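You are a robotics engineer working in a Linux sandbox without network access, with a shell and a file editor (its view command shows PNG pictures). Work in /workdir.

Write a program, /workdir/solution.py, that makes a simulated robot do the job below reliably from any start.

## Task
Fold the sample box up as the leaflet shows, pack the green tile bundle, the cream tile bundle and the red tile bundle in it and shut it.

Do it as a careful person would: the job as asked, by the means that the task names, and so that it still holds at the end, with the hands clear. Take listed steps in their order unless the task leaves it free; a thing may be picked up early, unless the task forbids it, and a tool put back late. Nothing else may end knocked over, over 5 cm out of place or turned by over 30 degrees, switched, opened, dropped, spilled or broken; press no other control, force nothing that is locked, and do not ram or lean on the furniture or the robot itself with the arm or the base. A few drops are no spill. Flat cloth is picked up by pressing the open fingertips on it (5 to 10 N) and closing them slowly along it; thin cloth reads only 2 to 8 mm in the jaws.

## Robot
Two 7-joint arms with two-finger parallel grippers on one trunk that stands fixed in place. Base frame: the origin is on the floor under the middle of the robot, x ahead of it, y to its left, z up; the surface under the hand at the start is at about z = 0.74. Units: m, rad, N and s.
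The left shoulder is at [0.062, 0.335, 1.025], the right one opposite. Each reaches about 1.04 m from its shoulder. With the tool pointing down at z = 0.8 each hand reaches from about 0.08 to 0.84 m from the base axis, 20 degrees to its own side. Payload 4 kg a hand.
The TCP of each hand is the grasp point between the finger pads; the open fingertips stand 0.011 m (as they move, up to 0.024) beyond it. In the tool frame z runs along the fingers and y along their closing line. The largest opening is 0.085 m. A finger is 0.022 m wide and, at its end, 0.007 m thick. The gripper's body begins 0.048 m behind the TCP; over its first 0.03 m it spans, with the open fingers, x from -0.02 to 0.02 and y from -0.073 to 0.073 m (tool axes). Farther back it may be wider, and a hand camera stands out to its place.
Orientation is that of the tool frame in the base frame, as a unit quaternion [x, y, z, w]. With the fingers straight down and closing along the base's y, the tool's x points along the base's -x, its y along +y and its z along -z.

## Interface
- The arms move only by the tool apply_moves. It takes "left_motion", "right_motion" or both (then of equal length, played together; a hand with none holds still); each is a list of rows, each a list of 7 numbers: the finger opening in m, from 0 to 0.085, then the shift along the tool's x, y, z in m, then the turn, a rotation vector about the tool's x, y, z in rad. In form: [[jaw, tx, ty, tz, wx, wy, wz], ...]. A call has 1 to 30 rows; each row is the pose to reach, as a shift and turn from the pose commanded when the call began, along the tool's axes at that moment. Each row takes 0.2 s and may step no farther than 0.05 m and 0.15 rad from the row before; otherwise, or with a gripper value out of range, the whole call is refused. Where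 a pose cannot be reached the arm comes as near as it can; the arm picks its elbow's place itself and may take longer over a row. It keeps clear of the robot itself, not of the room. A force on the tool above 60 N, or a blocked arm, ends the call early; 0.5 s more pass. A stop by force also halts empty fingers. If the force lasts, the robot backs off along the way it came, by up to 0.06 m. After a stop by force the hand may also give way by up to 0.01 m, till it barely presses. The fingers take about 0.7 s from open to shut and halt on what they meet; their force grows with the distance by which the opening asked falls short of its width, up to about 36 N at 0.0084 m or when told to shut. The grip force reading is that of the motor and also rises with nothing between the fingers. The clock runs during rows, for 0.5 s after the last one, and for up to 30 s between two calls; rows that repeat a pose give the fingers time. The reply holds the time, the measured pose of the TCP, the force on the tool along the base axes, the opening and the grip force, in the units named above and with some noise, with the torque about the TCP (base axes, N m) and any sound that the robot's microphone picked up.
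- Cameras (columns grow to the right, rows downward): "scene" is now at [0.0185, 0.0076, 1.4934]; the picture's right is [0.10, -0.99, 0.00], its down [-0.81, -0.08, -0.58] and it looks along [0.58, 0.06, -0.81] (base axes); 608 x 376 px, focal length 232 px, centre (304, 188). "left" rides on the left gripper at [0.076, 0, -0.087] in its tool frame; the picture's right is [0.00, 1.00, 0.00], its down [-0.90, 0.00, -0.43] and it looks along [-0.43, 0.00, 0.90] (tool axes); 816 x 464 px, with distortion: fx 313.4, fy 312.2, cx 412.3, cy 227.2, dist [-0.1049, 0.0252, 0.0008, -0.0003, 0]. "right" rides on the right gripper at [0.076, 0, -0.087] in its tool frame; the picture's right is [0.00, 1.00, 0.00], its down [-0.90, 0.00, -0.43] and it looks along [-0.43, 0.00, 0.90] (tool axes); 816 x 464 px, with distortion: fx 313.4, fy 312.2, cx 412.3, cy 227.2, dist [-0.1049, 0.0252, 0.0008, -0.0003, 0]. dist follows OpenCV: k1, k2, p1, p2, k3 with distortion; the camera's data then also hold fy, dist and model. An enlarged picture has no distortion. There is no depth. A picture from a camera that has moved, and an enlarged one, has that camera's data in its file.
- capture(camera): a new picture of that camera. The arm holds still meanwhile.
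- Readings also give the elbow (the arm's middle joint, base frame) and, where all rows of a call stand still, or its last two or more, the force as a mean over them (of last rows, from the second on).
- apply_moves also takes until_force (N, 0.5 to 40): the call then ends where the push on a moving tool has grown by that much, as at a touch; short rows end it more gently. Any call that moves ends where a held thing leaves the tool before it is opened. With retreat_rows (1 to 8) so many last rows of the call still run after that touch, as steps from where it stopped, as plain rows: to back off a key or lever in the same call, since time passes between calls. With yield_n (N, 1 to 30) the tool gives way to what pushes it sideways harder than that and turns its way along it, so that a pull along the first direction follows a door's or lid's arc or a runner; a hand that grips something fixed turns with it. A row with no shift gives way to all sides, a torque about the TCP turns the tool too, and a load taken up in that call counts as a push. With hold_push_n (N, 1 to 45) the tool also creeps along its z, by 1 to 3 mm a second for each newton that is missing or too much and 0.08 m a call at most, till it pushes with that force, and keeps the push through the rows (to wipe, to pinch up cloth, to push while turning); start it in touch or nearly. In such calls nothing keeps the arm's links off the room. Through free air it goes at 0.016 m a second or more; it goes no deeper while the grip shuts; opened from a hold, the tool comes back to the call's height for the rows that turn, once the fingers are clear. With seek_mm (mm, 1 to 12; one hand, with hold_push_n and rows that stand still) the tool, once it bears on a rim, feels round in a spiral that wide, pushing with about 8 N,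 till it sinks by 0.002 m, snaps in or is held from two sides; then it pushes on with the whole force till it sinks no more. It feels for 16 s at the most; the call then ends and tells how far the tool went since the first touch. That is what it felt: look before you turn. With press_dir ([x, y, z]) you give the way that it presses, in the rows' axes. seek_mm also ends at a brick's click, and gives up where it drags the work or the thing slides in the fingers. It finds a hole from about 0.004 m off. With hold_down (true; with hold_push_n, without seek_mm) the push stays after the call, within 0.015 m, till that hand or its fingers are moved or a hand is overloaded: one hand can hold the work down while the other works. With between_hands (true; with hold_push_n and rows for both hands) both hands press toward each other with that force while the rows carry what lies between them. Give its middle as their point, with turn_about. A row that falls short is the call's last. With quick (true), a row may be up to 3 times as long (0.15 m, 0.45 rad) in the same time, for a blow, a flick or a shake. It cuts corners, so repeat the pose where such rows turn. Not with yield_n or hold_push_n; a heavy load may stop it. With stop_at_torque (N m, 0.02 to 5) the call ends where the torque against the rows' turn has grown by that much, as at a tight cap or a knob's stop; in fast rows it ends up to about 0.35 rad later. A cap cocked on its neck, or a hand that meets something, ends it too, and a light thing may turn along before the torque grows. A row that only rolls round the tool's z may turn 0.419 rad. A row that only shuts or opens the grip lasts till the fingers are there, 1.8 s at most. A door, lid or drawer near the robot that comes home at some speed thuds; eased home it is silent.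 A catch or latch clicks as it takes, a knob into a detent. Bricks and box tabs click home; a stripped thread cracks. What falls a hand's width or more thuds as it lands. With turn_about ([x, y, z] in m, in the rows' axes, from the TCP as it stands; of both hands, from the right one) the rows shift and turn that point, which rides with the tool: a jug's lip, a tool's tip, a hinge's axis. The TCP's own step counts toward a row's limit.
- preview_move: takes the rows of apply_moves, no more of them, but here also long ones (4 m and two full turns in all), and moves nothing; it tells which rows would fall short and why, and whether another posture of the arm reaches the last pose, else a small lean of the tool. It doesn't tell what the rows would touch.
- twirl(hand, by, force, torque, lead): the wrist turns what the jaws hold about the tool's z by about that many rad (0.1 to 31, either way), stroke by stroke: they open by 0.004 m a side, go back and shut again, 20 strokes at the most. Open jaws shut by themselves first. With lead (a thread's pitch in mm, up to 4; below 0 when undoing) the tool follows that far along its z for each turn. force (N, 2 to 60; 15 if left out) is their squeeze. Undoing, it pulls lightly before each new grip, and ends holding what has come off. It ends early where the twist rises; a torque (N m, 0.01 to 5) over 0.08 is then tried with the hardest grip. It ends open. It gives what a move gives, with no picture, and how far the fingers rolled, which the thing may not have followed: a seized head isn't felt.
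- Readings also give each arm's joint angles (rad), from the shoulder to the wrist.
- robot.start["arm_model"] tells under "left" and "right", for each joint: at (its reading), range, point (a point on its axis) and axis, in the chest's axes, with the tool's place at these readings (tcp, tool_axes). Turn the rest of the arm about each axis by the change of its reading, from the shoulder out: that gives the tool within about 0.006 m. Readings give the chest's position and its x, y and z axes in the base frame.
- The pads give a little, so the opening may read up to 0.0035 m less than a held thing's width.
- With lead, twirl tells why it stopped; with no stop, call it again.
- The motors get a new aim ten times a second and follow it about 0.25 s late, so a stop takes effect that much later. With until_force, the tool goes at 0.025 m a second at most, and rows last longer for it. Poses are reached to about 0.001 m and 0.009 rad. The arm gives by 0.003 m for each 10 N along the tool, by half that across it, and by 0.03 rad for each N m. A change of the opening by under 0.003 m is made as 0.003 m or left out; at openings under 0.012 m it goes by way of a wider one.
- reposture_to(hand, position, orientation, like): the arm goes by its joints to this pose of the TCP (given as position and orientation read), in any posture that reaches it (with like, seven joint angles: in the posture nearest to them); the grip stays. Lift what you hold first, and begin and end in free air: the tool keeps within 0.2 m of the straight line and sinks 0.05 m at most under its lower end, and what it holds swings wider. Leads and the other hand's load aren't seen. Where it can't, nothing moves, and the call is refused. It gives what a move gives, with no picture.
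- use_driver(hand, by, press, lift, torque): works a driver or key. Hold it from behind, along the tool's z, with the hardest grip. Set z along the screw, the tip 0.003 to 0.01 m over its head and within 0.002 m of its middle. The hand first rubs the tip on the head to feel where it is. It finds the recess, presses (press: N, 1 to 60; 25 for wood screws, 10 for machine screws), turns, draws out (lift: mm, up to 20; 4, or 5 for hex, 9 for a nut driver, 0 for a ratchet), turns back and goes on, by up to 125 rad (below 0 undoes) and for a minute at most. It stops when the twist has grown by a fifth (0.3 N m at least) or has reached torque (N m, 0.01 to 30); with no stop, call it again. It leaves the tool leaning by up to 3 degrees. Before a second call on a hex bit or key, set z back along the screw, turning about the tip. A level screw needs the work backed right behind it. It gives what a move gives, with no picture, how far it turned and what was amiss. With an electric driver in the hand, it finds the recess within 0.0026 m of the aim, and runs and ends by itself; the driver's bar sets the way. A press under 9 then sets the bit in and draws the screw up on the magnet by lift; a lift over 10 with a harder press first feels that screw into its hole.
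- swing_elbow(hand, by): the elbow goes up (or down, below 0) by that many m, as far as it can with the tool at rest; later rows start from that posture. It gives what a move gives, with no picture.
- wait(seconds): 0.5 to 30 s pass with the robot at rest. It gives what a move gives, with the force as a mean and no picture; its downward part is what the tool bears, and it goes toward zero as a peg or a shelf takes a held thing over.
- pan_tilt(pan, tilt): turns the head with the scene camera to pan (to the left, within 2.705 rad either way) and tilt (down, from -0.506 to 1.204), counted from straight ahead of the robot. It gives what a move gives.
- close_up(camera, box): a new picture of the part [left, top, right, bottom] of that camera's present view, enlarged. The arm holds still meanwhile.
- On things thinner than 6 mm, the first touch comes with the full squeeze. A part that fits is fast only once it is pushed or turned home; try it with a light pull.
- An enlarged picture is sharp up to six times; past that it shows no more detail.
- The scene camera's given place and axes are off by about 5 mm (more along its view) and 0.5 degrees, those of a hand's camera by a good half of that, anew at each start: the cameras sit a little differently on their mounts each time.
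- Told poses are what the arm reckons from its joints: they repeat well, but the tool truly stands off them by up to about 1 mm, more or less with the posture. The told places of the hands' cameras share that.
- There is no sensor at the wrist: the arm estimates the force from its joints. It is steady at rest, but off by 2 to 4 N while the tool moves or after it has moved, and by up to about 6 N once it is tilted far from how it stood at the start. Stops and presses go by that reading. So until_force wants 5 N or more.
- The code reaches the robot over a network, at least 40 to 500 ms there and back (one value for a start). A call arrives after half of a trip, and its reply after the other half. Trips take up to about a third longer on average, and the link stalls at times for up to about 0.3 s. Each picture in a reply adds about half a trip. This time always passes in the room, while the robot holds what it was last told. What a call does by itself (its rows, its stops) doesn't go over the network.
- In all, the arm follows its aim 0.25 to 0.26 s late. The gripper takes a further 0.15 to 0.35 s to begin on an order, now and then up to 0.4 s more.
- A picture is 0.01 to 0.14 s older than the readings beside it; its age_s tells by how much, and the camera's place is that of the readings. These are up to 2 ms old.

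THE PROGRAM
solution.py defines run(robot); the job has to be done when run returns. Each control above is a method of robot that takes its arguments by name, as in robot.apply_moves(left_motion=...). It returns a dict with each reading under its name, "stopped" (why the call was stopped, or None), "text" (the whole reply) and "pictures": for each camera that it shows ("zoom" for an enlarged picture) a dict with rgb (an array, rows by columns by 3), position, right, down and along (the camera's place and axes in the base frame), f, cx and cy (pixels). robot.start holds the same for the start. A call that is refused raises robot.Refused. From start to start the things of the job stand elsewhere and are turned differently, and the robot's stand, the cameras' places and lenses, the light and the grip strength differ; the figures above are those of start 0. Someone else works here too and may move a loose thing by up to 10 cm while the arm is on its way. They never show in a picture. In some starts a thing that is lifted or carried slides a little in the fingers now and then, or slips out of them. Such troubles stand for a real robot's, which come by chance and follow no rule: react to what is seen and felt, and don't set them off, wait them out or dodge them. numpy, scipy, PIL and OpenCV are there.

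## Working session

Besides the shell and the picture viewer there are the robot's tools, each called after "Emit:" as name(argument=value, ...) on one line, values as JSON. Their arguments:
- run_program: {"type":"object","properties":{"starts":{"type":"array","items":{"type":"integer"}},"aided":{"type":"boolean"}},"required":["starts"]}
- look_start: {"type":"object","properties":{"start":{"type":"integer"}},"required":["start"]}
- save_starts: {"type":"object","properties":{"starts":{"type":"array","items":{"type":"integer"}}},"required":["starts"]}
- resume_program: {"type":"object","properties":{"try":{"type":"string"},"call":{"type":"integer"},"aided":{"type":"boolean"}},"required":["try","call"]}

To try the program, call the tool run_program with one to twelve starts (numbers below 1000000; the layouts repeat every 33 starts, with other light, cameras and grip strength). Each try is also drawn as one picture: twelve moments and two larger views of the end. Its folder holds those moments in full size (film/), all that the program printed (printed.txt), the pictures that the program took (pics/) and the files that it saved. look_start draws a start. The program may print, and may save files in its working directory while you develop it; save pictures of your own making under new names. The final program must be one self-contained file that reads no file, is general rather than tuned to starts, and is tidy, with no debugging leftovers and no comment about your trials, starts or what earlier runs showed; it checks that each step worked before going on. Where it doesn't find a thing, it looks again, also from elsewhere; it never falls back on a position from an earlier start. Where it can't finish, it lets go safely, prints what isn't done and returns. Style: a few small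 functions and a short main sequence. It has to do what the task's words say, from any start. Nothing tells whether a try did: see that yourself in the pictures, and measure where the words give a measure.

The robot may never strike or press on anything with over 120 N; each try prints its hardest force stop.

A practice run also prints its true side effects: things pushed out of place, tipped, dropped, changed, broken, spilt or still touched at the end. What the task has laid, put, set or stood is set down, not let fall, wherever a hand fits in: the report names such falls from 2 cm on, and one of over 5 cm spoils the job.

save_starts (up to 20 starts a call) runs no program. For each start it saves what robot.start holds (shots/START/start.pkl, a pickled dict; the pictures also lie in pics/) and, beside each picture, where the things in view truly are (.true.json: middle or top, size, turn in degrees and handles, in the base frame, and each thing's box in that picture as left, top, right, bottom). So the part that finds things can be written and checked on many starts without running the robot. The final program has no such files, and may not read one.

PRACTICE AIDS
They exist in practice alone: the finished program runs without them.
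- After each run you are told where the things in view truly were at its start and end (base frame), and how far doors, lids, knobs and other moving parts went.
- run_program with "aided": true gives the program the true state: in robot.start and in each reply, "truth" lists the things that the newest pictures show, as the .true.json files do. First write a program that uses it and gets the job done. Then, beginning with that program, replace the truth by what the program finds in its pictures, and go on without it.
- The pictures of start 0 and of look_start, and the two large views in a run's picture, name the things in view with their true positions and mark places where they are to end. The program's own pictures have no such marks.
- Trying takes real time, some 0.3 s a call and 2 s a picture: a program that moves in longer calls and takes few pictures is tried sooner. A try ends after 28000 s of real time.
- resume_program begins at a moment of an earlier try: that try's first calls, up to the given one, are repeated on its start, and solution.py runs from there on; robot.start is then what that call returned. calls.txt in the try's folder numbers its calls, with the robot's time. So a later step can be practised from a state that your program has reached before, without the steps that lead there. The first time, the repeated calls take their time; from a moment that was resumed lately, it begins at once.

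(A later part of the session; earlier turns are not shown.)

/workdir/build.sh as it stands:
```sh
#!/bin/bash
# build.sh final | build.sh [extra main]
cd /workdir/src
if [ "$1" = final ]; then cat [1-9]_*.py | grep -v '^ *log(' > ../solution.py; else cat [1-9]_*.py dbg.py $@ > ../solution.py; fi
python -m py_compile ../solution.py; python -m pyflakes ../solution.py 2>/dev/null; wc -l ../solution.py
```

```bash
cd /workdir && cat src/3_tiles.py src/4_fold.py src/dbg.py
```

```text
# ---------------------------------------------------------------- Tiles


def tile_grip(hand, place, box=None):
    """The open hand round a tile; it leans back as far as it must to reach it."""
    spot = np.array([*place[:2], TABLE_Z])
    outwards = unit((spot - SHOULDER[hand]) * [1, 1, 0])
    ways = [np.array([np.cos(turn), np.sin(turn), 0]) for turn in place[2] + np.pi / 2 * np.arange(4)]
    if box and in_tray(box, place):
        from_middle = spot - box.origin
        ways = sorted(ways, key=lambda way: -abs(way @ from_middle))[:2]
        spot[2] += 2 * HALF
    ahead = max(ways, key=lambda way: way @ outwards)
    for lean in range(0, 46, 5):
        grip = Pose.of(spot + max(7, 2 + 11 * sin(lean)) * UP, ahead * sin(lean) - UP * cos(lean), ahead, 74)
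        if max(stretch(hand, grip), stretch(hand, grip.back(90))) < -10:
            break
    return grip


def in_tray(box, place):
    return max(abs(box.local([*place[:2], 0])[:2])) < 75


def hover_over_tile(arms, table, colour, box):
    """Brings a hand over a tile and looks at it from there till it lies right under it; returns that hand."""
    for _ in range(7):
        guess = table.tiles[colour]
        hand = "left" if guess[1] > 0 else "right"
        if box and in_tray(box, guess):
            hand = min(SIDE, key=lambda name: np.linalg.norm(arms.aim[name].tip[:2] - guess[:2]))
        other, = set(SIDE) - {hand}
        if abs(arms.aim[other].tip[1]) < 590:
            step_aside(arms, other)
        if arms.is_flipped(hand):
            step_aside(arms, hand)
        above = tile_grip(hand, guess, box).back(90)
        arms.go(hand, above.raised(100), above)
        place, clearness = fit_tile(arms.look(hand), colour, guess)
        log(arms, f"{colour} {place} {clearness:.2f}")
        if clearness < 0.1 or table.nearest_other(colour, place) < 30:
            table.survey([colour])
            continue
        table.tiles[colour] = place
        if np.linalg.norm(place[:2] - guess[:2]) < 20:
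            return hand
    raise Trouble(f"can't get a good look at the {colour} tile bundle")


def grasp_tile(arms, hand, grip):
    """Takes a tile by two opposite sides; if that fails, the hand goes back up, open."""
    arms.go(hand, grip.back(70), grip.back(25))
    if not arms.go(hand, grip, until_force=12):
        closed = Pose(grip.tip, grip.axes, 38)
        arms.go(hand, Pose(grip.tip, grip.axes, 56), closed, closed, closed, closed)
        log(arms, f"grasped {arms.width(hand):.1f}")
        if abs(arms.width(hand) - TILE + 1) < 4:
            return True
    arms.go(hand, *[arms.aim[hand].opened(grip.jaw)] * 3, grip.back(90))
    return False


def set_down(arms, hand, goal):
    """Lowers a held tile till it stands, lets go of it and rises."""
    arms.go(hand, goal.moved(-2 * UP), until_force=10, carrying=True)
    free = arms.measured(hand)
    arms.go(hand, *[Pose(free.tip + UP, free.axes, TILE + 10)] * 4)
    lift_clear(arms, hand, height=97)


def carry_tile(arms, hand, goal, box):
    """Carries a tile low over the table, and higher over the box, and sets it down; returns where it was left."""
    start = arms.aim[hand]

    def at(share):
        tip = start.tip + share * (goal.tip - start.tip)
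        lift = np.interp(outside_box(box, tip), [50, 90], [64, 26]) if box else 26
        return Pose(tip + lift * UP, goal.axes, goal.jaw)

    way = [at(share) for share in np.linspace(0, 1, 2 + int(np.linalg.norm(goal.tip - start.tip) / 25))]
    if arms.go(hand, Pose(way[0].tip, start.axes, start.jaw), *way, goal.moved(24 * UP), step=26, carrying=True):
        log(arms, f"carry stopped {arms.width(hand):.1f}")
        arms.wait(1)
        goal = arms.aim[hand].moved(UP * (goal.tip[2] - arms.aim[hand].tip[2]))
    if arms.width(hand) > TILE - 5:
        set_down(arms, hand, goal)
    else:
        lift_clear(arms, hand, height=97)
    return np.array([*goal.tip[:2], np.arctan2(goal.axes[1, 1], goal.axes[0, 1])])


def move_tile(arms, table, colour, is_placed, destination, box=None):
    """Moves a tile till it is seen to lie well; destination gives the hand's pose for setting it down."""
    for _ in range(12):
        hand = hover_over_tile(arms, table, colour, box)
        if is_placed(table.tiles[colour]):
            return
        grip = tile_grip(hand, table.tiles[colour], box)
        goal = destination(hand, Pose(grip.tip, grip.axes, 38))
        if grasp_tile(arms, hand, grip):
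            table.tiles[colour] = carry_tile(arms, hand, goal, box)
    raise Trouble(f"the {colour} tile bundle could not be moved")


def parking(table, colour, hand, grip, room):
    """The grip at a free spot that has enough room; a near one that is easy to reach is best."""
    def effort(spot):
        above = Pose([*spot, TABLE_Z + 180], TOOL_DOWN, 0)
        return np.linalg.norm(spot - grip.tip[:2]) + 10 * max(0, stretch(hand, above))

    spots = [np.array([x, y * SIDE[hand]]) for x in np.arange(table.edge + 70, 830, 15) for y in range(200, 560, 15)]
    for spot in sorted(spots, key=effort):
        if table.map.is_flat(spot) and table.nearest_other(colour, spot) > 105 and room(spot) > 15:
            return Pose([*spot, grip.tip[2]], grip.axes, grip.jaw)
    raise Trouble(f"there is no free spot for the {colour} tile bundle")


def work_room(box, spot):
    """How far a tile at a spot is outside the room that the hands need round the box."""
    a, b, _ = box.local([*spot[:2], 0])
    return min(outside_blank(box, spot) - 68, max(abs(a) - 112, abs(b - 75) - 475))


def outside_box(box, spot):
    """How far a spot is outside the folded box with its lid laid back."""
    a, b, _ = box.local([*spot[:2], 0])
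    return max(abs(a) - 83, abs(b - 121) - 209)


def outside_blank(box, spot):
    return -cv2.pointPolygonTest(OUTLINE[:, :2].astype(np.float32), box.local([*spot[:2], 0])[:2].tolist(), True)


def clear_tiles(arms, table, path):
    """Parks the tiles that lie on the blank's path or in the hands' way; returns whether there were any."""
    def room(spot):
        return min(work_room(path[-1], spot), *[outside_blank(box, spot) - 48 for box in path])

    in_the_way = [colour for colour in TILES if room(table.tiles[colour]) < 0]
    for colour in in_the_way:
        move_tile(arms, table, colour, lambda place: room(place) > 0,
                  lambda hand, grip: parking(table, colour, hand, grip, room))
    return bool(in_the_way)


def pack_tile(arms, table, box, colour):
    """Packs a tile: two lie side by side and the third behind them, clear of where the wings and flap come down."""
    def is_packed(place):
        a, b, _ = box.local([*place[:2], 0])
        turn = place[2] - box.place[2]
        return max(abs(a), abs(b - 7)) + TILE / 2 * (abs(np.cos(turn)) + abs(np.sin(turn))) < 72

    def destination(hand, grip):
        if grip.axes[2, 2] > -0.999:
            return parking(table, colour, hand, grip, lambda spot: outside_box(box, spot) - 75)
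        crosswise = B if hand == hands(box)[0] else -B
        spot, camera = {"green": ((30, -22), A), "cream": ((-30, -22), A), "red": ((0, 41), crosswise)}[colour]
        return box.pose([*spot, 7 + 2 * HALF], camera=camera, jaw=grip.jaw)

    move_tile(arms, table, colour, is_packed, destination, box)


def pack_tiles(arms, table, box):
    table.survey(TILES)
    for colour in TILES:
        pack_tile(arms, table, box, colour)
    step_aside(arms, *SIDE)


# ---------------------------------------------------------------- Bringing the blank to the table's edge


def corner_fingers(box, sides, edge, gap=0.0, lift=0.0):
    """A fingertip in a corner at each end of the blank, on its far (1) or near (-1) side."""
    poses = {}
    for hand, side, (a, b), end in zip(hands(box), sides, ((85.5, -153), (80, 305)), (-1, 1)):
        lean = 16 if side > 0 else 0
        spot = np.array([side * (a + lean / 20 + gap), b + end * gap, 6.5 * sin(lean) + lift])
        spot[2] += np.interp(box.point(spot)[0] - edge, [20, 35], [1.3, -0.7])
        poses[hand] = box.pose(spot, A * sin(lean) - UP * cos(lean), -end * B)
    return poses


def next_slide(box, goal, edge):
    """Where to slide the blank next, and from which sides: away from the back, square to the edge, up to the edge."""
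    turn = abs(goal.place[2] - box.place[2])
    if turn < 0.05 and abs(goal.place[1] - box.place[1]) < 15:
        return goal, (1, 1) if box.place[0] > goal.place[0] - 10 else (-1, -1)
    front_x, middle_x, lid_x = box.point([(-85, -153, 0), (0, 70, 0), (-80, 305, 0)])[:, 0]
    spare = min(front_x, lid_x) - edge - 50
    if spare > 30:
        return box.shifted(-spare * A), (1, 1)
    x = max(goal.place[0] + 20, middle_x - 90 * turn)
    return Frame(x, *goal.place[1:]), (1, -1) if front_x > lid_x else (-1, 1)


def between(start, goal):
    return [Frame(*(start.place + share * (goal.place - start.place))) for share in np.linspace(0, 1, 11)]


def slide_path(box, goal, edge):
    path = [box]
    while not np.allclose(path[-1].place, goal.place) and len(path) < 50:
        path += between(path[-1], next_slide(path[-1], goal, edge)[0])
    return path + [goal]


def slide_blank(arms, start, goal, sides, edge):
    def through(*places, **options):
        poses = [corner_fingers(box, sides, edge, gap, lift) for box, gap, lift in places]
        arms.move({hand: [pose[hand] for pose in poses] for hand in SIDE}, **options)

    through((start, 15, 90), (start, 15, 9))
    through((start, 15, 0), (start, 0, 0), step=6)
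    through(*[(box, 0, 0) for box in between(start, goal)], step=8)
    through((goal, 6, 1), (goal, 8, 70), step=25)
    log(arms, f"slid {sides} {goal.place}")


def look_at_blank(arms, guess, sides, edge):
    """Looks at both ends of the blank with the hands; returns its place (or None) and that of the table's edge."""
    lift_clear(arms, *SIDE)
    above = corner_fingers(guess, sides, edge, 15, 125)
    arms.move({hand: [pose.moved(max(0, 360 - pose.tip[0]) * A)] for hand, pose in above.items()})
    pictures = [arms.look(hand) for hand in SIDE]
    box, share = fit_blank(pictures, guess)
    near_edge = table_edge(pictures)
    log(arms, f"blank {box.place[:2]} {np.degrees(box.place[2]):.1f} {share:.2f} edge {near_edge}")
    in_place = share > 0.6 and np.linalg.norm(box.origin - guess.origin) < 45
    return box if in_place else None, near_edge if near_edge and abs(near_edge - edge) < 45 else edge


def work_place(edge, lid_side):
    """Where the box is folded: just inside the table's edge, or a little over it where that is very far."""
    return Frame(edge + np.interp(edge, [545, 585], [90, 55]), -70 * lid_side, np.pi / 2 * lid_side)


def lay_out_blank(arms, table):
    """Lays the blank along the table's edge with one side over it, so that a finger can get under that side."""
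    box = reached = None
    for _ in range(14):
        box = box or table.survey(TILES, blank_wanted=True)
        goal = reached or work_place(table.edge, box.lid_side)
        if clear_tiles(arms, table, slide_path(box, goal, table.edge)):
            box = None
            continue
        box, table.edge = look_at_blank(arms, box, next_slide(box, goal, table.edge)[1], table.edge)
        if box and reached and np.all(abs(box.place - reached.place) < [9, 9, 0.025]):
            return reached
        reached = None
        if box:
            goal = work_place(table.edge, box.lid_side)
            target, sides = next_slide(box, goal, table.edge)
            slide_blank(arms, box, target, sides, table.edge)
            box, reached = target, goal if target is goal else None
    raise Trouble("the flat box could not be brought to the table's edge")


# ---------------------------------------------------------------- Folding the tray


def ramp(box, out, edge, angle):
    """A slanting finger whose flank carries a panel's edge, and whose tip pushes the panel once that is steep."""
    slant, lean = (0.42, 0.42) if out @ A < 0 else (0.2, 0.62)
    along = unit(-slant * out - lean * B - UP)
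    flank = unit(-out - along * np.dot(-out, along))
    tip = edge - 16 * rising(out, max(angle, 90 - np.degrees(np.arctan(slant)))) - 2.5 * rising(out, angle)
    return box.pose(tip - 11 * flank, along, A)


def side_ramp(box, side, angle):
    out = side * A
    return ramp(box, out, out * SIDE_HINGE + 50 * B + HALF * UP + WALL * rising(out, angle), angle)


def start_far_side(arms, box):
    """Holds the far side down and lifts the rest of the blank, so that the far side stays raised a little.

    It is held near its front end, so that the blank can rock instead of bending the back wall.
    """
    front, back = hands(box)

    def lifting(angle):
        hinge = A * SIDE_HINGE + 50 * B + HALF * UP + 2 * SIDE_HINGE * rising(-A, angle)
        return ramp(box, -A, hinge + WALL * rising(-A, 1.27 * angle), 1.27 * angle)

    press(arms, front, box, (104, -46, 2 * HALF), camera=unit(A - 0.5 * B))
    ready = lifting(0).moved(box.axes @ (-16 * A))
    arms.go(back, ready.raised(100), ready)
    box = box.shifted(A * (feel(arms, back, lifting(0).moved(box.axes @ (-6 * A)), box.axes @ A, 26) - 3.5))
    arms.go(back, *map(lifting, np.arange(2.5, 56, 2.5)))
    log(arms, "up")
    arms.wait(4)
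    arms.go(back, *map(lifting, np.arange(52, 7, -4)), lifting(4).moved(box.axes @ (-8 * A)),
            ready.moved(box.axes @ (-6 * A)))
    release(arms, front)
    log(arms, "far side started")
    return box


def fold_side(arms, box, side):
    """Folds a side far over and holds it there a while, since card springs back by about two fifths."""
    back = hands(box)[1]
    start, over = (0, 158) if side < 0 else (14, 162)
    first = side_ramp(box, side, start)
    ready = first.moved(box.axes @ (20 * side * A))
    if side > 0:
        arms.go(back, ready.raised(110), ready.raised(30))
    arms.go(back, ready)
    if side < 0:
        box = box.shifted(A * (feel(arms, back, first.moved(box.axes @ (-6 * A)), box.axes @ A, 28) - 3.5))
    arms.go(back, side_ramp(box, side, start), step=6)
    arms.go(back, *[side_ramp(box, side, angle) for angle in np.linspace(start + 4, over, 36)])
    log(arms, "over")
    arms.wait(12)
    arms.go(back, *[side_ramp(box, side, angle) for angle in range(150, 69, -10)],
            side_ramp(box, side, 70).moved(box.axes @ (6 * side * A)))
    lift_clear(arms, back)
    log(arms, "side")
    return box


def fold_sides(arms, box):
    """Stands both sides up; returns the box's place as the finger felt it."""
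    front = hands(box)[0]
    box = start_far_side(arms, box)
    press(arms, front, box, (0, -50, 2 * HALF), camera=unit(A - 0.5 * B))
    box = fold_side(arms, box, -1)
    fold_side(arms, box, 1)
    release(arms, front, 110)
    arms.go(front, box.pose([0, -160, 110]))
    return box


def side_grip(box, side, angle=90.0):
    up = rising(side * A, angle)
    return box.pose(side * SIDE_HINGE * A + 50 * B + 18 * up, unit(-0.25 * B - up), B)


def hold_side(arms, box, side):
    """Takes a side between the fingers, which keeps it upright and holds the box."""
< truncated lines 344-393 >
...nd, holder = hands(box)[::-1] if end > 0 else hands(box)
    arms.go(holder, held, held.moved(height * UP), step=8)
    log(arms, "lifted")
    under = scooping(box, end, length, 0, 44, a)
    ready = under.moved(box.axes @ (45 * end * B))
    arms.go(hand, ready.raised(110), ready)
    arms.go(hand, under, step=10)
    lifts = np.linspace(44, -2, 11)
    angles = np.degrees(np.arcsin((44 - lifts) / length))
    arms.move({holder: [held.moved(np.interp(lift, [-2, 44], [-2, height]) * UP) for lift in lifts],
               hand: [scooping(box, end, length, angle, lift, a) for angle, lift in zip(angles, lifts)]})
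    log(arms, "lowered")
    arms.go(hand, *[scooping(box, end, length, angle, 0, a * min(1, (86 - angle) / 40))
                    for angle in np.linspace(angles[-1], 86, 24)])
    log(arms, "raised")


def straddling(box, inner, tilt, jaw):
    """The hand leaning back over the front wall, with its inner fingertip at a point (b, z)."""
    across = B * cos(tilt) + UP * sin(tilt)
    return box.pose(np.r_[0, inner] - across * jaw / 2, B * sin(tilt) - UP * cos(tilt), A, jaw)


def roll_over(arms, box):
    """One finger backs the front wall while the other rolls the inner wall over the ears and down."""
    front = hands(box)[0]
    arms.go(front, *[straddling(box, (-89 + 34 * sin(a), 54 + 23 * cos(a)), 58 - a / 6, min(47, 15 + 0.7 * a))
                     for a in range(0, 91, 15)], step=4)
    log(arms, "top")
    for droop in range(10, 61, 10):
        reach = np.interp(droop, [20, 60], [26, 42])
        inner = (np.array([0, -79.6, 52.5]) + reach * rising(B, -droop) + HALF * rising(B, 90 - droop))[1:]
        tilt = np.interp(droop, [0, 60], [42, 0])
        arms.go(front, straddling(box, inner, tilt, (inner[0] + 87.9) / cos(tilt)), step=4)
    log(arms, "drooped")


def lock_front(arms, box):
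    """Rocks the inner wall up against the front wall and presses its tabs into their slots, till they click."""
    front = hands(box)[0]
    for jaw, z, tilt in ((30, 7, 0), (26, 7, 0), (22, 7.5, 1), (18, 8.5, 3), (14, 9.5, 5), (11, 10, 7)):
        arms.go(front, straddling(box, (jaw - 87.9, z), tilt, jaw), step=4)
    for _ in range(6):
        for tilt in (8, 0):
            arms.go(front, *[straddling(box, (-82.9, 9), tilt, 0)] * 4)
        log(arms, f"squeezed {arms.width(front):.1f}")
        if arms.width(front) < 11:
            break
    else:
        raise Trouble("the inner wall does not come up against the front wall")
    let_go(arms, front, 40, 72)
    log(arms, "free")
    press(arms, front, box, (0, -82, WALL + 2 * HALF), depth=13)
    log(arms, "pressed")
    release(arms, front, 72)
    if not arms.clicks:
        raise Trouble("the front wall's tabs have not clicked into their slots")


def fold_front(arms, box):
    swing_up(arms, box, -1, 106.5, side_grip(box, -1, 82), 64, -45)
    arms.go(hands(box)[1], side_grip(box, -1).moved(-2 * UP), turn=0.06)
    roll_over(arms, box)
    lock_front(arms, box)


def start_back_ear(arms, box, side):
    """One finger holds the back wall flat while the other brings an ear in over that wall's edge."""
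    back = hands(box)[1]
    out = side * A

    def closing(jaw):
        return box.pose(33 * out + 125 * B + HALF * UP + jaw / 2 * rising(out, 12), rising(out, -78), B, jaw)

    ready = closing(OPEN).moved(12 * UP)
    arms.go(back, *[ready.raised(100)] * 3, ready)
    arms.go(back, closing(OPEN), *map(closing, range(81, 18, -4)), step=4)
    arms.wait(3)
    log(arms, "ear started")
    let_go(arms, back, 70)
    log(arms, "ear left")


def fold_back(arms, box):
    """Holds the box by its front wall, turns the back ears in and raises the back wall with the lid."""
    front, back = hands(box)
    hold = box.pose([0, -83, 20])
    pinch(arms, front, hold.opened(40).raised(72), hold, "front wall", 9.6)
    let_go(arms, back)
    start_back_ear(arms, box, 1)
    start_back_ear(arms, box, -1)
    fold_ear(arms, box, 1, 1)
    fold_ear(arms, box, -1, 1)
    length = WALL + LID + FLAP
    swing_up(arms, box, 1, length, hold, 60, 0)
    arms.go(back, *[scooping(box, 1, length, angle) for angle in (90, 93, 95)])
    arms.wait(10)
    arms.go(back, *[scooping(box, 1, length, angle) for angle in range(90, 29, -4)], scooping(box, 1, length + 43, 25))
    log(arms, "back wall")


# ---------------------------------------------------------------- Folding and shutting the lid


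def on_lid(slope, distance):
    """The point at a distance from the lid's hinge on its middle line, when back wall and lid rise at one slope."""
    return END_HINGE * B + HALF * UP + (WALL + distance) * rising(B, slope)


def wing_way(side, slope, angle):
    return side * A * cos(angle) + rising(B, slope + 90) * sin(angle)


def twist(arms, hand, what, there, back):
    """Pinches a panel of the lid, turns it through some grips, and eases it back through others."""
    pinch(arms, hand, there[0].opened(OPEN).back(100), there[0], what)
    arms.go(hand, *there)
    arms.wait(3)
    free = back[-1].opened(26)
    arms.go(hand, *back, free, free, free, free, free.back(100))
    log(arms, what)


def crease_wing(arms, box, side):
    def grip(angle):
        out = wing_way(side, LID_REST, angle)
        return box.pose(on_lid(LID_REST, 127) + side * WING_HINGE * A + 30 * out, -rising(B, LID_REST), side * out)

    twist(arms, hands(box)[1], "wing", [*map(grip, np.linspace(0, 90, 13))], [*map(grip, np.linspace(85, 55, 5))])


def crease_flap(arms, box):
    """Folds the flap and lays the lid down with it. The flap is left springy: it is what keeps the lid shut."""
    def grip(slope, angle):
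        out = rising(B, slope + angle)
        return box.pose(on_lid(slope, LID) + 18 * out, -out, A)

    twist(arms, hands(box)[1], "flap", [grip(*step) for step in np.linspace((LID_REST, 0), (0, 100), 15)],
          [grip(0, angle) for angle in np.linspace(95, 60, 5)])


def overfold_wing(arms, box, side):
    """Presses a wing over onto the lid, so that it stands upright by itself afterwards."""
    back = hands(box)[1]
    out = side * A

    def pushing(angle):
        edge = on_lid(0, 95) + out * WING_HINGE + (WING - 2) * rising(out, angle)
        return box.pose(edge - 14 * rising(out, max(angle, 90)) + 11 * out, unit(-0.15 * B - UP), A)

    ready = pushing(40).moved(box.axes @ (12 * out))
    arms.go(back, ready.raised(100), ready)
    arms.go(back, *map(pushing, np.linspace(44, 160, 28)))
    log(arms, "over")
    arms.wait(12)
    arms.go(back, *map(pushing, range(150, 69, -10)), pushing(70).moved(box.axes @ (6 * out)))
    lift_clear(arms, back)
    log(arms, "wing")


def fold_lid_edges(arms, box):
    front = hands(box)[0]
    crease_wing(arms, box, 1)
    crease_wing(arms, box, -1)
    crease_flap(arms, box)
    let_go(arms, front)
    press(arms, front, box, on_lid(0, 14) + 4 * UP, along=unit(0.55 * B - UP), depth=10)
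    overfold_wing(arms, box, 1)
    overfold_wing(arms, box, -1)
    release(arms, front, 110)


def touching(box, spot, normal):
    """The front hand, lying low, with its fingertips on a face."""
    along, top = -rising(-B, 35), rising(-B, 125)
    return box.pose(spot + 6.5 * abs(normal @ top) * normal, along, A)


def front_stop(box):
    return touching(box, 45 * UP - (END_HINGE + HALF) * B, -B)


def flap_push(box, lid, angle):
    normal = rising(B, lid + angle)
    hinge = on_lid(90, 0) + LID * rising(B, 90 + lid)
    spot = hinge + np.interp(angle, [60, 100], [30, 24]) * rising(B, 90 + lid + angle)
    return touching(box, spot + HALF * normal, normal)


def lid_push(box, lid, wall=90.0, distance=60.0, jaw=72.0):
    """One finger on the lid; as the lid comes down, the other one comes to stand behind the back wall."""
    normal = rising(B, wall + lid - 90)
    spot = on_lid(wall, 0) + distance * rising(B, wall + lid) + HALF * normal
    span = spot - (on_lid(wall, 0) + HALF * B - 12 * UP)
    slope = max(30, np.degrees(np.arctan2(-span[1], span[2])))
    top, jaw = rising(B, slope + 90), min(jaw, np.linalg.norm(span))
    return box.pose(spot + max(0, -6.5 * normal @ top) * normal - jaw / 2 * top, -rising(B, slope), A, jaw)


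def raise_lid(arms, box):
    """Lifts the lid by a wing, so that it stays high enough for a finger to get under it."""
    back = hands(box)[1]
    side = 1 if box.origin[0] < 460 else -1

    def grip(slope):
        along, out = rising(B, slope), wing_way(side, slope, 95)
        return box.pose(on_lid(slope, 85) + side * WING_HINGE * A + 22 * out, -along * cos(42) - out * sin(42), out)

    pinch(arms, back, grip(0).opened(36).raised(120), grip(0), "wing")
    arms.go(back, *map(grip, range(4, 81, 4)))
    arms.wait(10)
    free = grip(32).opened(24)
    arms.go(back, *map(grip, range(76, 31, -4)), free, free, free, free, free.moved(90 * UP))
    log(arms, "lid raised")


def swing_lid_over(arms, box):
    """Pushes the lid up and over till the wings have started down between the sides."""
    back = hands(box)[1]
    ready = scooping(box, 1, 275, 9)
    arms.go(back, ready.raised(260), ready, *[scooping(box, 1, 216, angle) for angle in range(12, 77, 4)])
    log(arms, "lid up")
    arms.go(back, *[lid_push(box, 0, *step) for step in np.linspace((79, 140, 0), (90, 60, 72), 9)],
            *[lid_push(box, lid) for lid in range(3, 58, 3)])
    log(arms, "lid over")


def tuck_flap(arms, box):
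    """Bends the flap back with one hand while the other lowers the lid, till the flap is behind the front wall."""
    front, back = hands(box)
    arms.go(front, front_stop(box).back(15), flap_push(box, 64, 40).back(30))
    arms.go(back, *[lid_push(box, lid) for lid in (60, 63, 66)])
    arms.go(front, *[flap_push(box, 64, angle) for angle in np.linspace(45, 116, 16)])
    log(arms, "flap bent")
    arms.move({back: [lid_push(box, lid) for lid in (69, 72, 75, 77, 79, 81, 82)],
               front: [flap_push(box, lid, 116) for lid in (67, 70, 72, 74, 75, 76, 77)]})
    log(arms, "flap in")
    arms.go(front, *[flap_push(box, 77, angle) for angle in (108, 100, 92)], flap_push(box, 76, 80).back(15),
            front_stop(box).back(15), front_stop(box))


def press_lid_home(arms, box):
    """Presses the lid level; if something holds it up, eases it back and returns False."""
    back = hands(box)[1]
    for lids in ((83, 85), (87, 89, 91, 93)):
        arms.go(back, *[lid_push(box, lid) for lid in lids])
        log(arms, f"lid {lids[-1]} short {arms.measured(back).tip[2] - arms.aim[back].tip[2]:.1f}")
        if arms.measured(back).tip[2] - arms.aim[back].tip[2] > 4.5:
            arms.go(back, *[lid_push(box, lid) for lid in range(lids[-1], 56, -3)])
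            return False
    arms.wait(10)
    return True


def shut_lid(arms, box):
    front, back = hands(box)
    arms.go(front, front_stop(box).back(20).raised(110), front_stop(box).back(20))
    arms.go(front, front_stop(box), step=8)
    raise_lid(arms, box)
    swing_lid_over(arms, box)
    for _ in range(3):
        tuck_flap(arms, box)
        if press_lid_home(arms, box):
            break
    else:
        raise Trouble("the lid does not go down")
    arms.go(back, arms.aim[back].moved(box.axes @ (4 * B + 20 * UP)), step=4)
    arms.go(front, front_stop(box).back(60))
    step_aside(arms, *SIDE)
    log(arms, f"shut, slope {lid_slope(arms.look('scene'), box)}")
    if lid_slope(arms.look("scene"), box) > 10:
        raise Trouble("the lid has not stayed shut")


# ---------------------------------------------------------------- The job


def give_up(arms):
    """Sets down or lets go of whatever the hands hold and lifts them clear."""
    for hand in SIDE:
        try:
            if arms.aim[hand].jaw < TILE - 5 < arms.width(hand):
                set_down(arms, hand, arms.aim[hand].raised(7))
            else:
                let_go(arms, hand, max(30.0, arms.aim[hand].jaw), 280)
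        except (Trouble, arms.robot.Refused) as trouble:
            print(f"The {hand} hand could not be taken clear: {trouble}")


def run(robot):
    arms = Arms(robot)
    left_to_do = ["folding the box", "packing the tile bundles", "shutting the lid"]
    try:
        table = Table(arms)
        box = fold_sides(arms, lay_out_blank(arms, table))
        fold_front_ears(arms, box)
        fold_front(arms, box)
        fold_back(arms, box)
        fold_lid_edges(arms, box)
        left_to_do.pop(0)
        pack_tiles(arms, table, box)
        left_to_do.pop(0)
        shut_lid(arms, box)
        print("The box is folded, packed and shut.")
    except (Trouble, robot.Refused) as trouble:
        give_up(arms)
        print(f"Stopped because {trouble}. Not done: {', '.join(left_to_do)}.")


np.set_printoptions(precision=1, suppress=True, linewidth=200)
SH={'right side':'RS','left side':'LS','front wall':'FW','wall top':'WT','inner wall':'IW','back wall':'BW','lid':'LID','lid flap':'FL','right lid wing':'RW','left lid wing':'LW','right front ear':'RFE','left front ear':'LFE','right back ear':'RBE','left back ear':'LBE'}
LAST={}
def truth(r): return {t['name'].replace('sample box ',''):t for t in r.get('truth',[])}
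def notes(r):
    keys=('time_s','left_','right_','chest','head','left joints','right joints')
    return ' | '.join(l for l in r['text'].split('\n') if not l.startswith(keys))
LOGF=[]
def say(*a):
    if not LOGF: LOGF.append(open('log.txt','w'))
    print(*a,file=LOGF[0],flush=True)
def log(arms,tag):
    r=arms.reply
    if not tag:
        for h in SIDE:
            j=np.array(r[h+'_joint angles'])
            if (j[1]<0.25 or j[5]<0.12 or abs(j[4])>1.5 or max(abs(j[[0,2,4,6]]))>2.7) and np.abs(j-LAST.get(h,9)).max()>0.3: LAST[h]=j; say('   J',round(r['time_s']),h,np.round(j,2).tolist(),arms.aim[h].tip.astype(int))
    if tag is False:
        if 'heard' in r['text']: say('   ~',round(r['time_s']),notes(r)[:100])
        return
    if tag is None: say('   !',round(r['time_s']),notes(r)[:200]); return
    T=truth(r); s=f"{r['time_s']:.0f} {tag}:"
    for k,t in sorted(T.items()):
        if 'now' in t and abs(t['now']-LAST.get(k,0))>1.6: s+=f" {SH[k]}={t['now']:.0f}"; LAST[k]=t['now']
    if 'sample box' in T:
        b=T['sample box']; p=np.array([1000*b['centre'][0],1000*b['centre'][1],(b['yaw']+270)%360-180,b['tilt']])
        if np.abs(p-LAST.get('box',0)).max()>1.4: s+=f" @{p.astype(int)}"; LAST['box']=p
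    for n in TILES:
        if n+' tile bundle' in T:
            p=1000*np.array(T[n+' tile bundle']['centre'])
            if np.abs(p-LAST.get(n,0)).max()>3: s+=f" {n}@{p.astype(int)}"; LAST[n]=p
    F=[np.linalg.norm(r[h+'_force']) for h in SIDE]
    if max(F)>7: s+=f" F{F[0]:.0f}/{F[1]:.0f}"
    say(s)

import pickle
def _look(self,camera):
    r=self.robot.capture(camera=camera); pic=r['pictures'][camera]
    try:
        with open(f"look_{self.reply['time_s']:06.1f}_{camera}.pkl",'wb') as f: pickle.dump((dict(pic),r.get('truth')),f)
    except Exception as e: say('no dump',e)
    return pic
Arms.look=_look
```

```bash
cd /workdir && ./build.sh && sed -n 75,140p src/4_fold.py; cat dev/sum.sh
```

```text
1276 ../solution.py
    arms.go(front, box.pose([0, -160, 110]))
    return box


def side_grip(box, side, angle=90.0):
    up = rising(side * A, angle)
    return box.pose(side * SIDE_HINGE * A + 50 * B + 18 * up, unit(-0.25 * B - up), B)


def hold_side(arms, box, side):
    """Takes a side between the fingers, which keeps it upright and holds the box."""
    back = hands(box)[1]
    grip = side_grip(box, side)
    pinch(arms, back, grip.opened(44).raised(100), grip, "side")
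    arms.go(back, grip.moved(-2 * UP))


def fold_ear(arms, box, side, end):
    """Pushes an ear at the front (-1) or back (1) round past its place."""
    hand = hands(box)[end > 0]
    out, ahead = side * A, end * B

    def pushing(angle, away=0.0):
        along = ahead * cos(angle) - out * sin(angle)
        normal = out * cos(angle) + ahead * sin(angle)
        half = 11 * abs(normal @ A) + 10 * abs(normal @ B) + HALF
        hinge = out * SIDE_HINGE + ahead * EAR_HINGE
        return box.pose(hinge + 38 * along + (half + away) * normal + 18 * UP, unit(-0.35 * ahead - UP), A)

    arms.go(hand, pushing(-35, 8).raised(100), pushing(-35, 8))
    arms.go(hand, *map(pushing, np.linspace(-25, 150, 17)))
    arms.wait(10)
    strain = np.linalg.norm(np.subtract(arms.reply["left_force"], arms.reply["right_force"])[:2])
    log(arms, f"ear over {strain:.0f}")
    arms.go(hand, *map(pushing, range(135, 79, -15)), pushing(70, 6))
    lift_clear(arms, hand, height=100)
    log(arms, "ear")
    if strain > 18:
        raise Trouble("an ear is caught and does not turn in")


def fold_front_ears(arms, box):
    """Turns both front ears in; the near side stays held."""
    hold_side(arms, box, 1)
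    fold_ear(arms, box, 1, -1)
    let_go(arms, hands(box)[1])
    hold_side(arms, box, -1)
    fold_ear(arms, box, -1, -1)


def scooping(box, end, length, angle, lift=0.0, a=0.0):
    """A flat-lying finger under the free edge of the panels that reach out from one end of the floor."""
    out = end * B
    along, top = -rising(out, 30), rising(out, 120)
    edge = a * A + out * END_HINGE + lift * UP + length * rising(out, angle)
    return box.pose(edge - 17 * rising(out, max(angle, 30)) + 7 * along - 12.5 * top, along, A)


def swing_up(arms, box, end, length, held, height, a):
    """One hand lifts the box till the other gets under an end of it, sets it down, and the other swings that end up."""
    hand, holder = hands(box)[::-1] if end > 0 else hands(box)
    arms.go(holder, held, held.moved(height * UP), step=8)
    log(arms, "lifted")
    under = scooping(box, end, length, 0, 44, a)
    ready = under.moved(box.axes @ (45 * end * B))
    arms.go(hand, ready.raised(110), ready)
#!/bin/bash
# sum.sh NNN : short digest of each log of a batch
for d in /workdir/runs/$1_*; do echo "== $(basename $d): $(tail -1 $d/printed.txt | cut -c1-90)"
grep -hE "felt|carry|grasped (3|5|6|7)|squeez|short|slope|!|side:|ear:|flap in|slid" $d/log.txt | sed -E 's/the commanded.*//; s/@\[[^]]*\]//g; s/ F[0-9]+\/[0-9]+//; s/stopped in row//; s/the held thing left the tool/left/; s/slid (\([^)]*\)).*/\1/; s/^ *//; s/ +/ /g; s/^[0-9]+ //; s/ [LR][BF]E=-[0-9]+//g' | cut -c1-80 | tr '\n' '|'; echo; done
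```

Emit:
run_program(starts=[2,64,17,72,0,26], aided=true)

```text
start 2: the program ran to its end; ended at 690 s after 267 calls; force stops 0; side effects: none; picture: runs/063_start2/film.png
truly, at the start (base frame, m): sample box middle [0.612, 0.021, 0.741], turned 45.0 degrees; green tile bundle middle [0.724, 0.412, 0.749], turned -120.0 degrees; sample box inside top [0.61, 0.022, 0.743], turned 45.0 degrees; cream tile bundle middle [0.886, 0.205, 0.749], turned -5.0 degrees; red tile bundle middle [0.734, -0.358, 0.749], turned -16.0 degrees; sample box left front ear middle [0.615, -0.134, 0.741], turned to -0.0 degrees (shut 90.0, open 0.0); sample box left side middle [0.535, -0.054, 0.741], turned to 0.0 degrees (shut 90.0, open 0.0); sample box right lid wing middle [0.524, 0.248, 0.741], turned to 0.0 degrees (shut 90.0, open 0.0); sample box lid middle [0.457, 0.177, 0.741], turned to -0.0 degrees (shut 90.0, open 0.0); sample box lid flap middle [0.385, 0.25, 0.741], turned to -0.0 degrees (shut 90.0, open 0.0); sample box left back ear middle [0.457, 0.025, 0.741], turned to 0.0 degrees (shut 90.0, open 0.0); sample box right back ear middle [0.609, 0.176, 0.741], turned to 0.0 degrees (shut 90.0, open 0.0); sample box front wall middle [0.691, -0.059, 0.741], turned to -0.0 degrees (shut 90.0, open 0.0); sample box wall top middle [0.711, -0.079, 0.741], turned to -0.0 degrees (shut 90.0, open 0.0); sample box back wall middle [0.533, 0.101, 0.741], turned to -0.0 degrees (shut 90.0, open 0.0); sample box left lid wing middle [0.386, 0.111, 0.741], turned to 0.0 degrees (shut 90.0, open 0.0)
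truly, at the end (base frame, m): sample box middle [0.523, -0.072, 0.741], turned 0.0 degrees; green tile bundle middle [0.551, -0.095, 0.752], turned -90.0 degrees; sample box inside top [0.523, -0.07, 0.743], turned 0.0 degrees; cream tile bundle middle [0.492, -0.094, 0.752], turned 0.0 degrees
truly, parts that move: sample box left front ear turns from 90 (shut) to 0 (open) degrees: -0 at the start, -27.9 to 145 on the way, 89.6 at the end; sample box left side turns from 90 (shut) to 0 (open) degrees: 0 at the start, 0 to 146.6 on the way, 89.8 at the end; sample box right lid wing turns from 90 (shut) to 0 (open) degrees: 0 at the start, -0.1 to 157.6 on the way, 93.7 at the end; sample box lid turns from 90 (shut) to 0 (open) degrees: -0 at the start, -2.3 to 94.6 on the way, 94.6 at the end; sample box lid flap turns from 90 (shut) to 0 (open) degrees: -0 at the start, -0 to 100.5 on the way, 85.1 at the end; sample box left back ear turns from 90 (shut) to 0 (open) degrees: 0 at the start, -27.9 to 146.7 on the way, 89.5 at the end; sample box right back ear turns from 90 (shut) to 0 (open) degrees: 0 at the start, -26.6 to 146 on the way, 89.5 at the end; sample box front wall turns from 90 (shut) to 0 (open) degrees: -0 at the start, -0.1 to 90.5 on the way, 89.5 at the end
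The box is folded, packed and shut.

start 64: the program ran to its end; ended at 683 s after 276 calls; force stops 0; side effects: none; picture: runs/063_start64/film.png
truly, at the start (base frame, m): sample box middle [0.683, 0.217, 0.741], turned 166.0 degrees; green tile bundle middle [0.722, 0.506, 0.749], turned 153.0 degrees; sample box inside top [0.682, 0.216, 0.743], turned 166.0 degrees; cream tile bundle middle [0.819, 0.421, 0.749], turned 20.0 degrees; red tile bundle middle [0.915, -0.238, 0.749], turned 180.0 degrees; sample box right lid wing middle [0.535, 0.024, 0.741], turned to 0.0 degrees (shut 90.0, open 0.0); sample box lid flap middle [0.605, -0.095, 0.741], turned to 0.0 degrees (shut 90.0, open 0.0); sample box lid middle [0.63, 0.004, 0.741], turned to 0.0 degrees (shut 90.0, open 0.0); sample box right side middle [0.579, 0.243, 0.741], turned to -0.0 degrees (shut 90.0, open 0.0); sample box right front ear middle [0.606, 0.352, 0.741], turned to -0.0 degrees (shut 90.0, open 0.0); sample box right back ear middle [0.552, 0.134, 0.741], turned to 0.0 degrees (shut 90.0, open 0.0); sample box back wall middle [0.656, 0.108, 0.741], turned to -0.0 degrees (shut 90.0, open 0.0); sample box left lid wing middle [0.723, -0.022, 0.741], turned to 0.0 degrees (shut 90.0, open 0.0); sample box front wall middle [0.71, 0.326, 0.741], turned to -0.0 degrees (shut 90.0, open 0.0); sample box wall top middle [0.717, 0.354, 0.741], turned to -0.0 degrees (shut 90.0, open 0.0); sample box inner wall middle [0.724, 0.382, 0.741], turned to -0.0 degrees (shut 90.0, open 0.0)
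truly, at the end (base frame, m): sample box middle [0.626, 0.071, 0.741], turned -180.0 degrees; green tile bundle middle [0.658, 0.092, 0.752], turned -180.0 degrees; sample box inside top [0.626, 0.069, 0.743], turned -180.0 degrees; cream tile bundle middle [0.598, 0.092, 0.752], turned 0.0 degrees
truly, parts that move: sample box right lid wing turns from 90 (shut) to 0 (open) degrees: 0 at the start, -0.3 to 160.9 on the way, 94.6 at the end; sample box lid flap turns from 90 (shut) to 0 (open) degrees: 0 at the start, 0 to 104.8 on the way, 86.2 at the end; sample box lid turns from 90 (shut) to 0 (open) degrees: 0 at the start, -2.1 to 93.6 on the way, 93.6 at the end; sample box right side turns from 90 (shut) to 0 (open) degrees: -0 at the start, -0.1 to 146.2 on the way, 91.2 at the end; sample box right front ear turns from 90 (shut) to 0 (open) degrees: -0 at the start, -27.9 to 144.5 on the way, 89.6 at the end; sample box right back ear turns from 90 (shut) to 0 (open) degrees: 0 at the start, -27.8 to 148 on the way, 89.5 at the end; sample box back wall turns from 90 (shut) to 0 (open) degrees: -0 at the start, -1.8 to 90.5 on the way, 87.6 at the end; sample box left lid wing turns from 90 (shut) to 0 (open) degrees: 0 at the start, 0 to 159.3 on the way, 95.2 at the end
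The box is folded, packed and shut.

start 17: the program ran to its end; ended at 719 s after 276 calls; force stops 0; side effects: none; picture: runs/063_start17/film.png
truly, at the start (base frame, m): sample box middle [0.54, 0.127, 0.741], turned -173.0 degrees; green tile bundle middle [0.548, 0.365, 0.749], turned -149.0 degrees; sample box inside top [0.54, 0.125, 0.743], turned -173.0 degrees; cream tile bundle middle [0.645, 0.355, 0.749], turned 58.0 degrees; red tile bundle middle [0.424, -0.441, 0.749], turned -126.0 degrees; sample box right lid wing middle [0.472, -0.106, 0.741], turned to 0.0 degrees (shut 90.0, open 0.0); sample box right back ear middle [0.448, 0.003, 0.741], turned to 0.0 degrees (shut 90.0, open 0.0); sample box lid middle [0.567, -0.091, 0.741], turned to 0.0 degrees (shut 90.0, open 0.0); sample box back wall middle [0.554, 0.015, 0.741], turned to -0.0 degrees (shut 90.0, open 0.0); sample box lid flap middle [0.58, -0.192, 0.741], turned to 0.0 degrees (shut 90.0, open 0.0); sample box inner wall middle [0.518, 0.295, 0.741], turned to -0.0 degrees (shut 90.0, open 0.0); sample box right side middle [0.433, 0.113, 0.741], turned to -0.0 degrees (shut 90.0, open 0.0); sample box right front ear middle [0.42, 0.225, 0.741], turned to -0.0 degrees (shut 90.0, open 0.0); sample box wall top middle [0.522, 0.267, 0.741], turned to -0.0 degrees (shut 90.0, open 0.0); sample box left lid wing middle [0.664, -0.082, 0.741], turned to 0.0 degrees (shut 90.0, open 0.0); sample box front wall middle [0.526, 0.238, 0.741], turned to -0.0 degrees (shut 90.0, open 0.0)
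truly, at the end (base frame, m): sample box middle [0.421, 0.071, 0.741], turned -180.0 degrees; green tile bundle middle [0.451, 0.093, 0.752], turned -180.0 degrees; sample box inside top [0.421, 0.07, 0.743], turned -180.0 degrees; cream tile bundle middle [0.39, 0.092, 0.752], turned 90.0 degrees
truly, parts that move: sample box right lid wing turns from 90 (shut) to 0 (open) degrees: 0 at the start, -0.1 to 160.9 on the way, 95.7 at the end; sample box right back ear turns from 90 (shut) to 0 (open) degrees: 0 at the start, -47.1 to 146.3 on the way, 89.5 at the end; sample box lid turns from 90 (shut) to 0 (open) degrees: 0 at the start, -1.6 to 94.2 on the way, 94.2 at the end; sample box back wall turns from 90 (shut) to 0 (open) degrees: -0 at the start, -1.7 to 90.5 on the way, 87.7 at the end; sample box lid flap turns from 90 (shut) to 0 (open) degrees: 0 at the start, 0 to 102.4 on the way, 85.6 at the end; sample box inner wall turns from 90 (shut) to 0 (open) degrees: -0 at the start, -0 to 108.6 on the way, 89.4 at the end; sample box right side turns from 90 (shut) to 0 (open) degrees: -0 at the start, -0.4 to 151.5 on the way, 89.7 at the end; sample box right front ear turns from 90 (shut) to 0 (open) degrees: -0 at the start, -47.1 to 144.1 on the way, 89.6 at the end
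The box is folded, packed and shut.

start 72: the program ran to its end; ended at 246 s after 133 calls; force stops 0; side effects: none; picture: runs/063_start72/film.png
truly, at the start (base frame, m): sample box middle [0.6, 0.118, 0.741], turned -167.0 degrees; green tile bundle middle [0.602, 0.345, 0.749], turned -165.0 degrees; sample box inside top [0.601, 0.116, 0.743], turned -167.0 degrees; cream tile bundle middle [0.812, 0.347, 0.749], turned 64.0 degrees; red tile bundle middle [0.645, -0.297, 0.749], turned 133.0 degrees; sample box right lid wing middle [0.554, -0.121, 0.741], turned to 0.0 degrees (shut 90.0, open 0.0); sample box right back ear middle [0.52, -0.015, 0.741], turned to 0.0 degrees (shut 90.0, open 0.0); sample box right front ear middle [0.471, 0.204, 0.741], turned to -0.0 degrees (shut 90.0, open 0.0); sample box inner wall middle [0.563, 0.283, 0.741], turned to -0.0 degrees (shut 90.0, open 0.0); sample box right side middle [0.496, 0.095, 0.741], turned to -0.0 degrees (shut 90.0, open 0.0); sample box lid middle [0.648, -0.096, 0.741], turned to 0.0 degrees (shut 90.0, open 0.0); sample box wall top middle [0.57, 0.256, 0.741], turned to -0.0 degrees (shut 90.0, open 0.0); sample box back wall middle [0.625, 0.008, 0.741], turned to -0.0 degrees (shut 90.0, open 0.0); sample box front wall middle [0.576, 0.227, 0.741], turned to -0.0 degrees (shut 90.0, open 0.0); sample box lid flap middle [0.67, -0.196, 0.741], turned to 0.0 degrees (shut 90.0, open 0.0); sample box left front ear middle [0.68, 0.251, 0.741], turned to -0.0 degrees (shut 90.0, open 0.0)
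truly, at the end (base frame, m): sample box middle [0.541, 0.074, 0.742], turned 180.0 degrees; green tile bundle middle [0.659, 0.382, 0.749], turned -165.0 degrees; sample box inside top [0.541, 0.072, 0.743], turned 180.0 degrees; cream tile bundle middle [0.812, 0.347, 0.749], turned 64.0 degrees; red tile bundle middle [0.716, -0.304, 0.749], turned 133.0 degrees; sample box left front ear middle [0.648, 0.186, 0.742], turned to 0.5 degrees (shut 90.0, open 0.0); sample box inner wall middle [0.541, 0.243, 0.742], turned to 0.0 degrees (shut 90.0, open 0.0); sample box wall top middle [0.541, 0.215, 0.742], turned to -0.0 degrees (shut 90.0, open 0.0); sample box lid flap middle [0.54, -0.248, 0.742], turned to 0.1 degrees (shut 90.0, open 0.0); sample box right lid wing middle [0.443, -0.149, 0.742], turned to 0.2 degrees (shut 90.0, open 0.0); sample box front wall middle [0.541, 0.186, 0.742], turned to 0.0 degrees (shut 90.0, open 0.0); sample box lid middle [0.54, -0.146, 0.741], turned to 0.0 degrees (shut 90.0, open 0.0); sample box left side middle [0.648, 0.073, 0.742], turned to 0.0 degrees (shut 90.0, open 0.0); sample box right front ear middle [0.434, 0.186, 0.742], turned to 0.0 degrees (shut 90.0, open 0.0); sample box right back ear middle [0.434, -0.038, 0.742], turned to 0.0 degrees (shut 90.0, open 0.0); sample box left lid wing middle [0.637, -0.149, 0.742], turned to 0.1 degrees (shut 90.0, open 0.0)
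truly, parts that move: sample box right lid wing turns from 90 (shut) to 0 (open) degrees: 0 at the start, 0 to 0.2 on the way, 0.2 at the end; sample box right back ear turns from 90 (shut) to 0 (open) degrees: 0 at the start, 0 to 0 on the way, 0 at the end; sample box right front ear turns from 90 (shut) to 0 (open) degrees: -0 at the start, -0 to -0 on the way, 0 at the end; sample box inner wall turns from 90 (shut) to 0 (open) degrees: -0 at the start, -0 to 0.2 on the way, 0 at the end; sample box right side turns from 90 (shut) to 0 (open) degrees: -0 at the start, -0 to -0 on the way, 0 at the end; sample box lid turns from 90 (shut) to 0 (open) degrees: 0 at the start, 0 to 0 on the way, 0 at the end; sample box wall top turns from 90 (shut) to 0 (open) degrees: -0 at the start, -0.2 to 0.1 on the way, -0 at the end; sample box back wall turns from 90 (shut) to 0 (open) degrees: -0 at the start, -0 to -0 on the way, -0 at the end
Stopped because the flat box could not be brought to the table's edge. Not done: folding the box, packing the tile bundles, shutting the lid.

start 0: the program ran to its end; ended at 624 s after 253 calls; force stops 0; side effects: none; picture: runs/063_start0/film.png
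truly, at the start (base frame, m): sample box middle [0.551, 0.044, 0.741], turned 148.0 degrees; green tile bundle middle [0.548, 0.461, 0.749], turned -99.0 degrees; sample box inside top [0.55, 0.042, 0.743], turned 148.0 degrees; cream tile bundle middle [0.664, 0.295, 0.749], turned 109.0 degrees; red tile bundle middle [0.703, -0.346, 0.749], turned -168.0 degrees; sample box left back ear middle [0.583, -0.108, 0.741], turned to 0.0 degrees (shut 90.0, open 0.0); sample box left lid wing middle [0.516, -0.197, 0.741], turned to 0.0 degrees (shut 90.0, open 0.0); sample box back wall middle [0.492, -0.052, 0.741], turned to -0.0 degrees (shut 90.0, open 0.0); sample box lid middle [0.436, -0.143, 0.741], turned to 0.0 degrees (shut 90.0, open 0.0); sample box left side middle [0.642, -0.012, 0.741], turned to -0.0 degrees (shut 90.0, open 0.0); sample box lid flap middle [0.382, -0.23, 0.741], turned to 0.0 degrees (shut 90.0, open 0.0); sample box right lid wing middle [0.352, -0.095, 0.741], turned to 0.0 degrees (shut 90.0, open 0.0); sample box right back ear middle [0.401, 0.005, 0.741], turned to 0.0 degrees (shut 90.0, open 0.0); sample box right front ear middle [0.519, 0.196, 0.741], turned to -0.0 degrees (shut 90.0, open 0.0); sample box inner wall middle [0.64, 0.188, 0.741], turned to 0.0 degrees (shut 90.0, open 0.0); sample box right side middle [0.459, 0.1, 0.741], turned to -0.0 degrees (shut 90.0, open 0.0)
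truly, at the end (base frame, m): sample box middle [0.423, 0.071, 0.741], turned -180.0 degrees; green tile bundle middle [0.457, 0.093, 0.752], turned -90.0 degrees; sample box inside top [0.423, 0.069, 0.743], turned -180.0 degrees; cream tile bundle middle [0.397, 0.093, 0.752], turned 90.0 degrees
truly, parts that move: sample box left back ear turns from 90 (shut) to 0 (open) degrees: 0 at the start, -27.9 to 147.7 on the way, 89.4 at the end; sample box left lid wing turns from 90 (shut) to 0 (open) degrees: 0 at the start, 0 to 158 on the way, 94.3 at the end; sample box back wall turns from 90 (shut) to 0 (open) degrees: -0 at the start, -1.8 to 90.5 on the way, 87.7 at the end; sample box lid turns from 90 (shut) to 0 (open) degrees: 0 at the start, -2.2 to 94.1 on the way, 94.1 at the end; sample box left side turns from 90 (shut) to 0 (open) degrees: -0 at the start, -0 to 146.7 on the way, 89.6 at the end; sample box lid flap turns from 90 (shut) to 0 (open) degrees: 0 at the start, 0 to 103 on the way, 85.7 at the end; sample box right lid wing turns from 90 (shut) to 0 (open) degrees: 0 at the start, 0 to 160.6 on the way, 95.9 at the end; sample box right back ear turns from 90 (shut) to 0 (open) degrees: 0 at the start, -28 to 145.9 on the way, 89.4 at the end
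The box is folded, packed and shut.

start 26: the program ran to its end; ended at 722 s after 303 calls; force stops 0; side effects: none; picture: runs/063_start26/film.png
truly, at the start (base frame, m): sample box middle [0.663, -0.06, 0.741], turned 174.0 degrees; green tile bundle middle [0.845, 0.181, 0.749], turned -108.0 degrees; sample box inside top [0.662, -0.062, 0.743], turned 174.0 degrees; cream tile bundle middle [0.73, 0.237, 0.749], turned 117.0 degrees; red tile bundle middle [0.585, -0.474, 0.749], turned -171.0 degrees; sample box right lid wing middle [0.544, -0.272, 0.741], turned to 0.0 degrees (shut 90.0, open 0.0); sample box right back ear middle [0.545, -0.161, 0.741], turned to 0.0 degrees (shut 90.0, open 0.0); sample box lid middle [0.641, -0.278, 0.741], turned to 0.0 degrees (shut 90.0, open 0.0); sample box right front ear middle [0.567, 0.062, 0.741], turned to -0.0 degrees (shut 90.0, open 0.0); sample box lid flap middle [0.631, -0.38, 0.741], turned to 0.0 degrees (shut 90.0, open 0.0); sample box back wall middle [0.652, -0.172, 0.741], turned to -0.0 degrees (shut 90.0, open 0.0); sample box right side middle [0.556, -0.05, 0.741], turned to -0.0 degrees (shut 90.0, open 0.0); sample box inner wall middle [0.679, 0.109, 0.741], turned to -0.0 degrees (shut 90.0, open 0.0); sample box wall top middle [0.676, 0.08, 0.741], turned to -0.0 degrees (shut 90.0, open 0.0); sample box left lid wing middle [0.737, -0.291, 0.741], turned to 0.0 degrees (shut 90.0, open 0.0); sample box front wall middle [0.673, 0.052, 0.741], turned to -0.0 degrees (shut 90.0, open 0.0)
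truly, at the end (base frame, m): sample box middle [0.574, 0.07, 0.741], turned 180.0 degrees; green tile bundle middle [0.604, 0.092, 0.752], turned -90.0 degrees; sample box inside top [0.574, 0.068, 0.743], turned 180.0 degrees; cream tile bundle middle [0.543, 0.091, 0.752], turned 90.0 degrees
truly, parts that move: sample box right lid wing turns from 90 (shut) to 0 (open) degrees: 0 at the start, 0 to 160.3 on the way, 94.5 at the end; sample box right back ear turns from 90 (shut) to 0 (open) degrees: 0 at the start, -27.9 to 146.6 on the way, 89.5 at the end; sample box lid turns from 90 (shut) to 0 (open) degrees: 0 at the start, -2.4 to 93.2 on the way, 93.2 at the end; sample box right front ear turns from 90 (shut) to 0 (open) degrees: -0 at the start, -27.9 to 147.7 on the way, 89.6 at the end; sample box lid flap turns from 90 (shut) to 0 (open) degrees: 0 at the start, 0 to 101.4 on the way, 86.8 at the end; sample box back wall turns from 90 (shut) to 0 (open) degrees: -0 at the start, -1.8 to 90.5 on the way, 89.1 at the end; sample box right side turns from 90 (shut) to 0 (open) degrees: -0 at the start, -0.7 to 146.8 on the way, 89.7 at the end; sample box inner wall turns from 90 (shut) to 0 (open) degrees: -0 at the start, -0 to 107.9 on the way, 93 at the end
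The box is folded, packed and shut.
```

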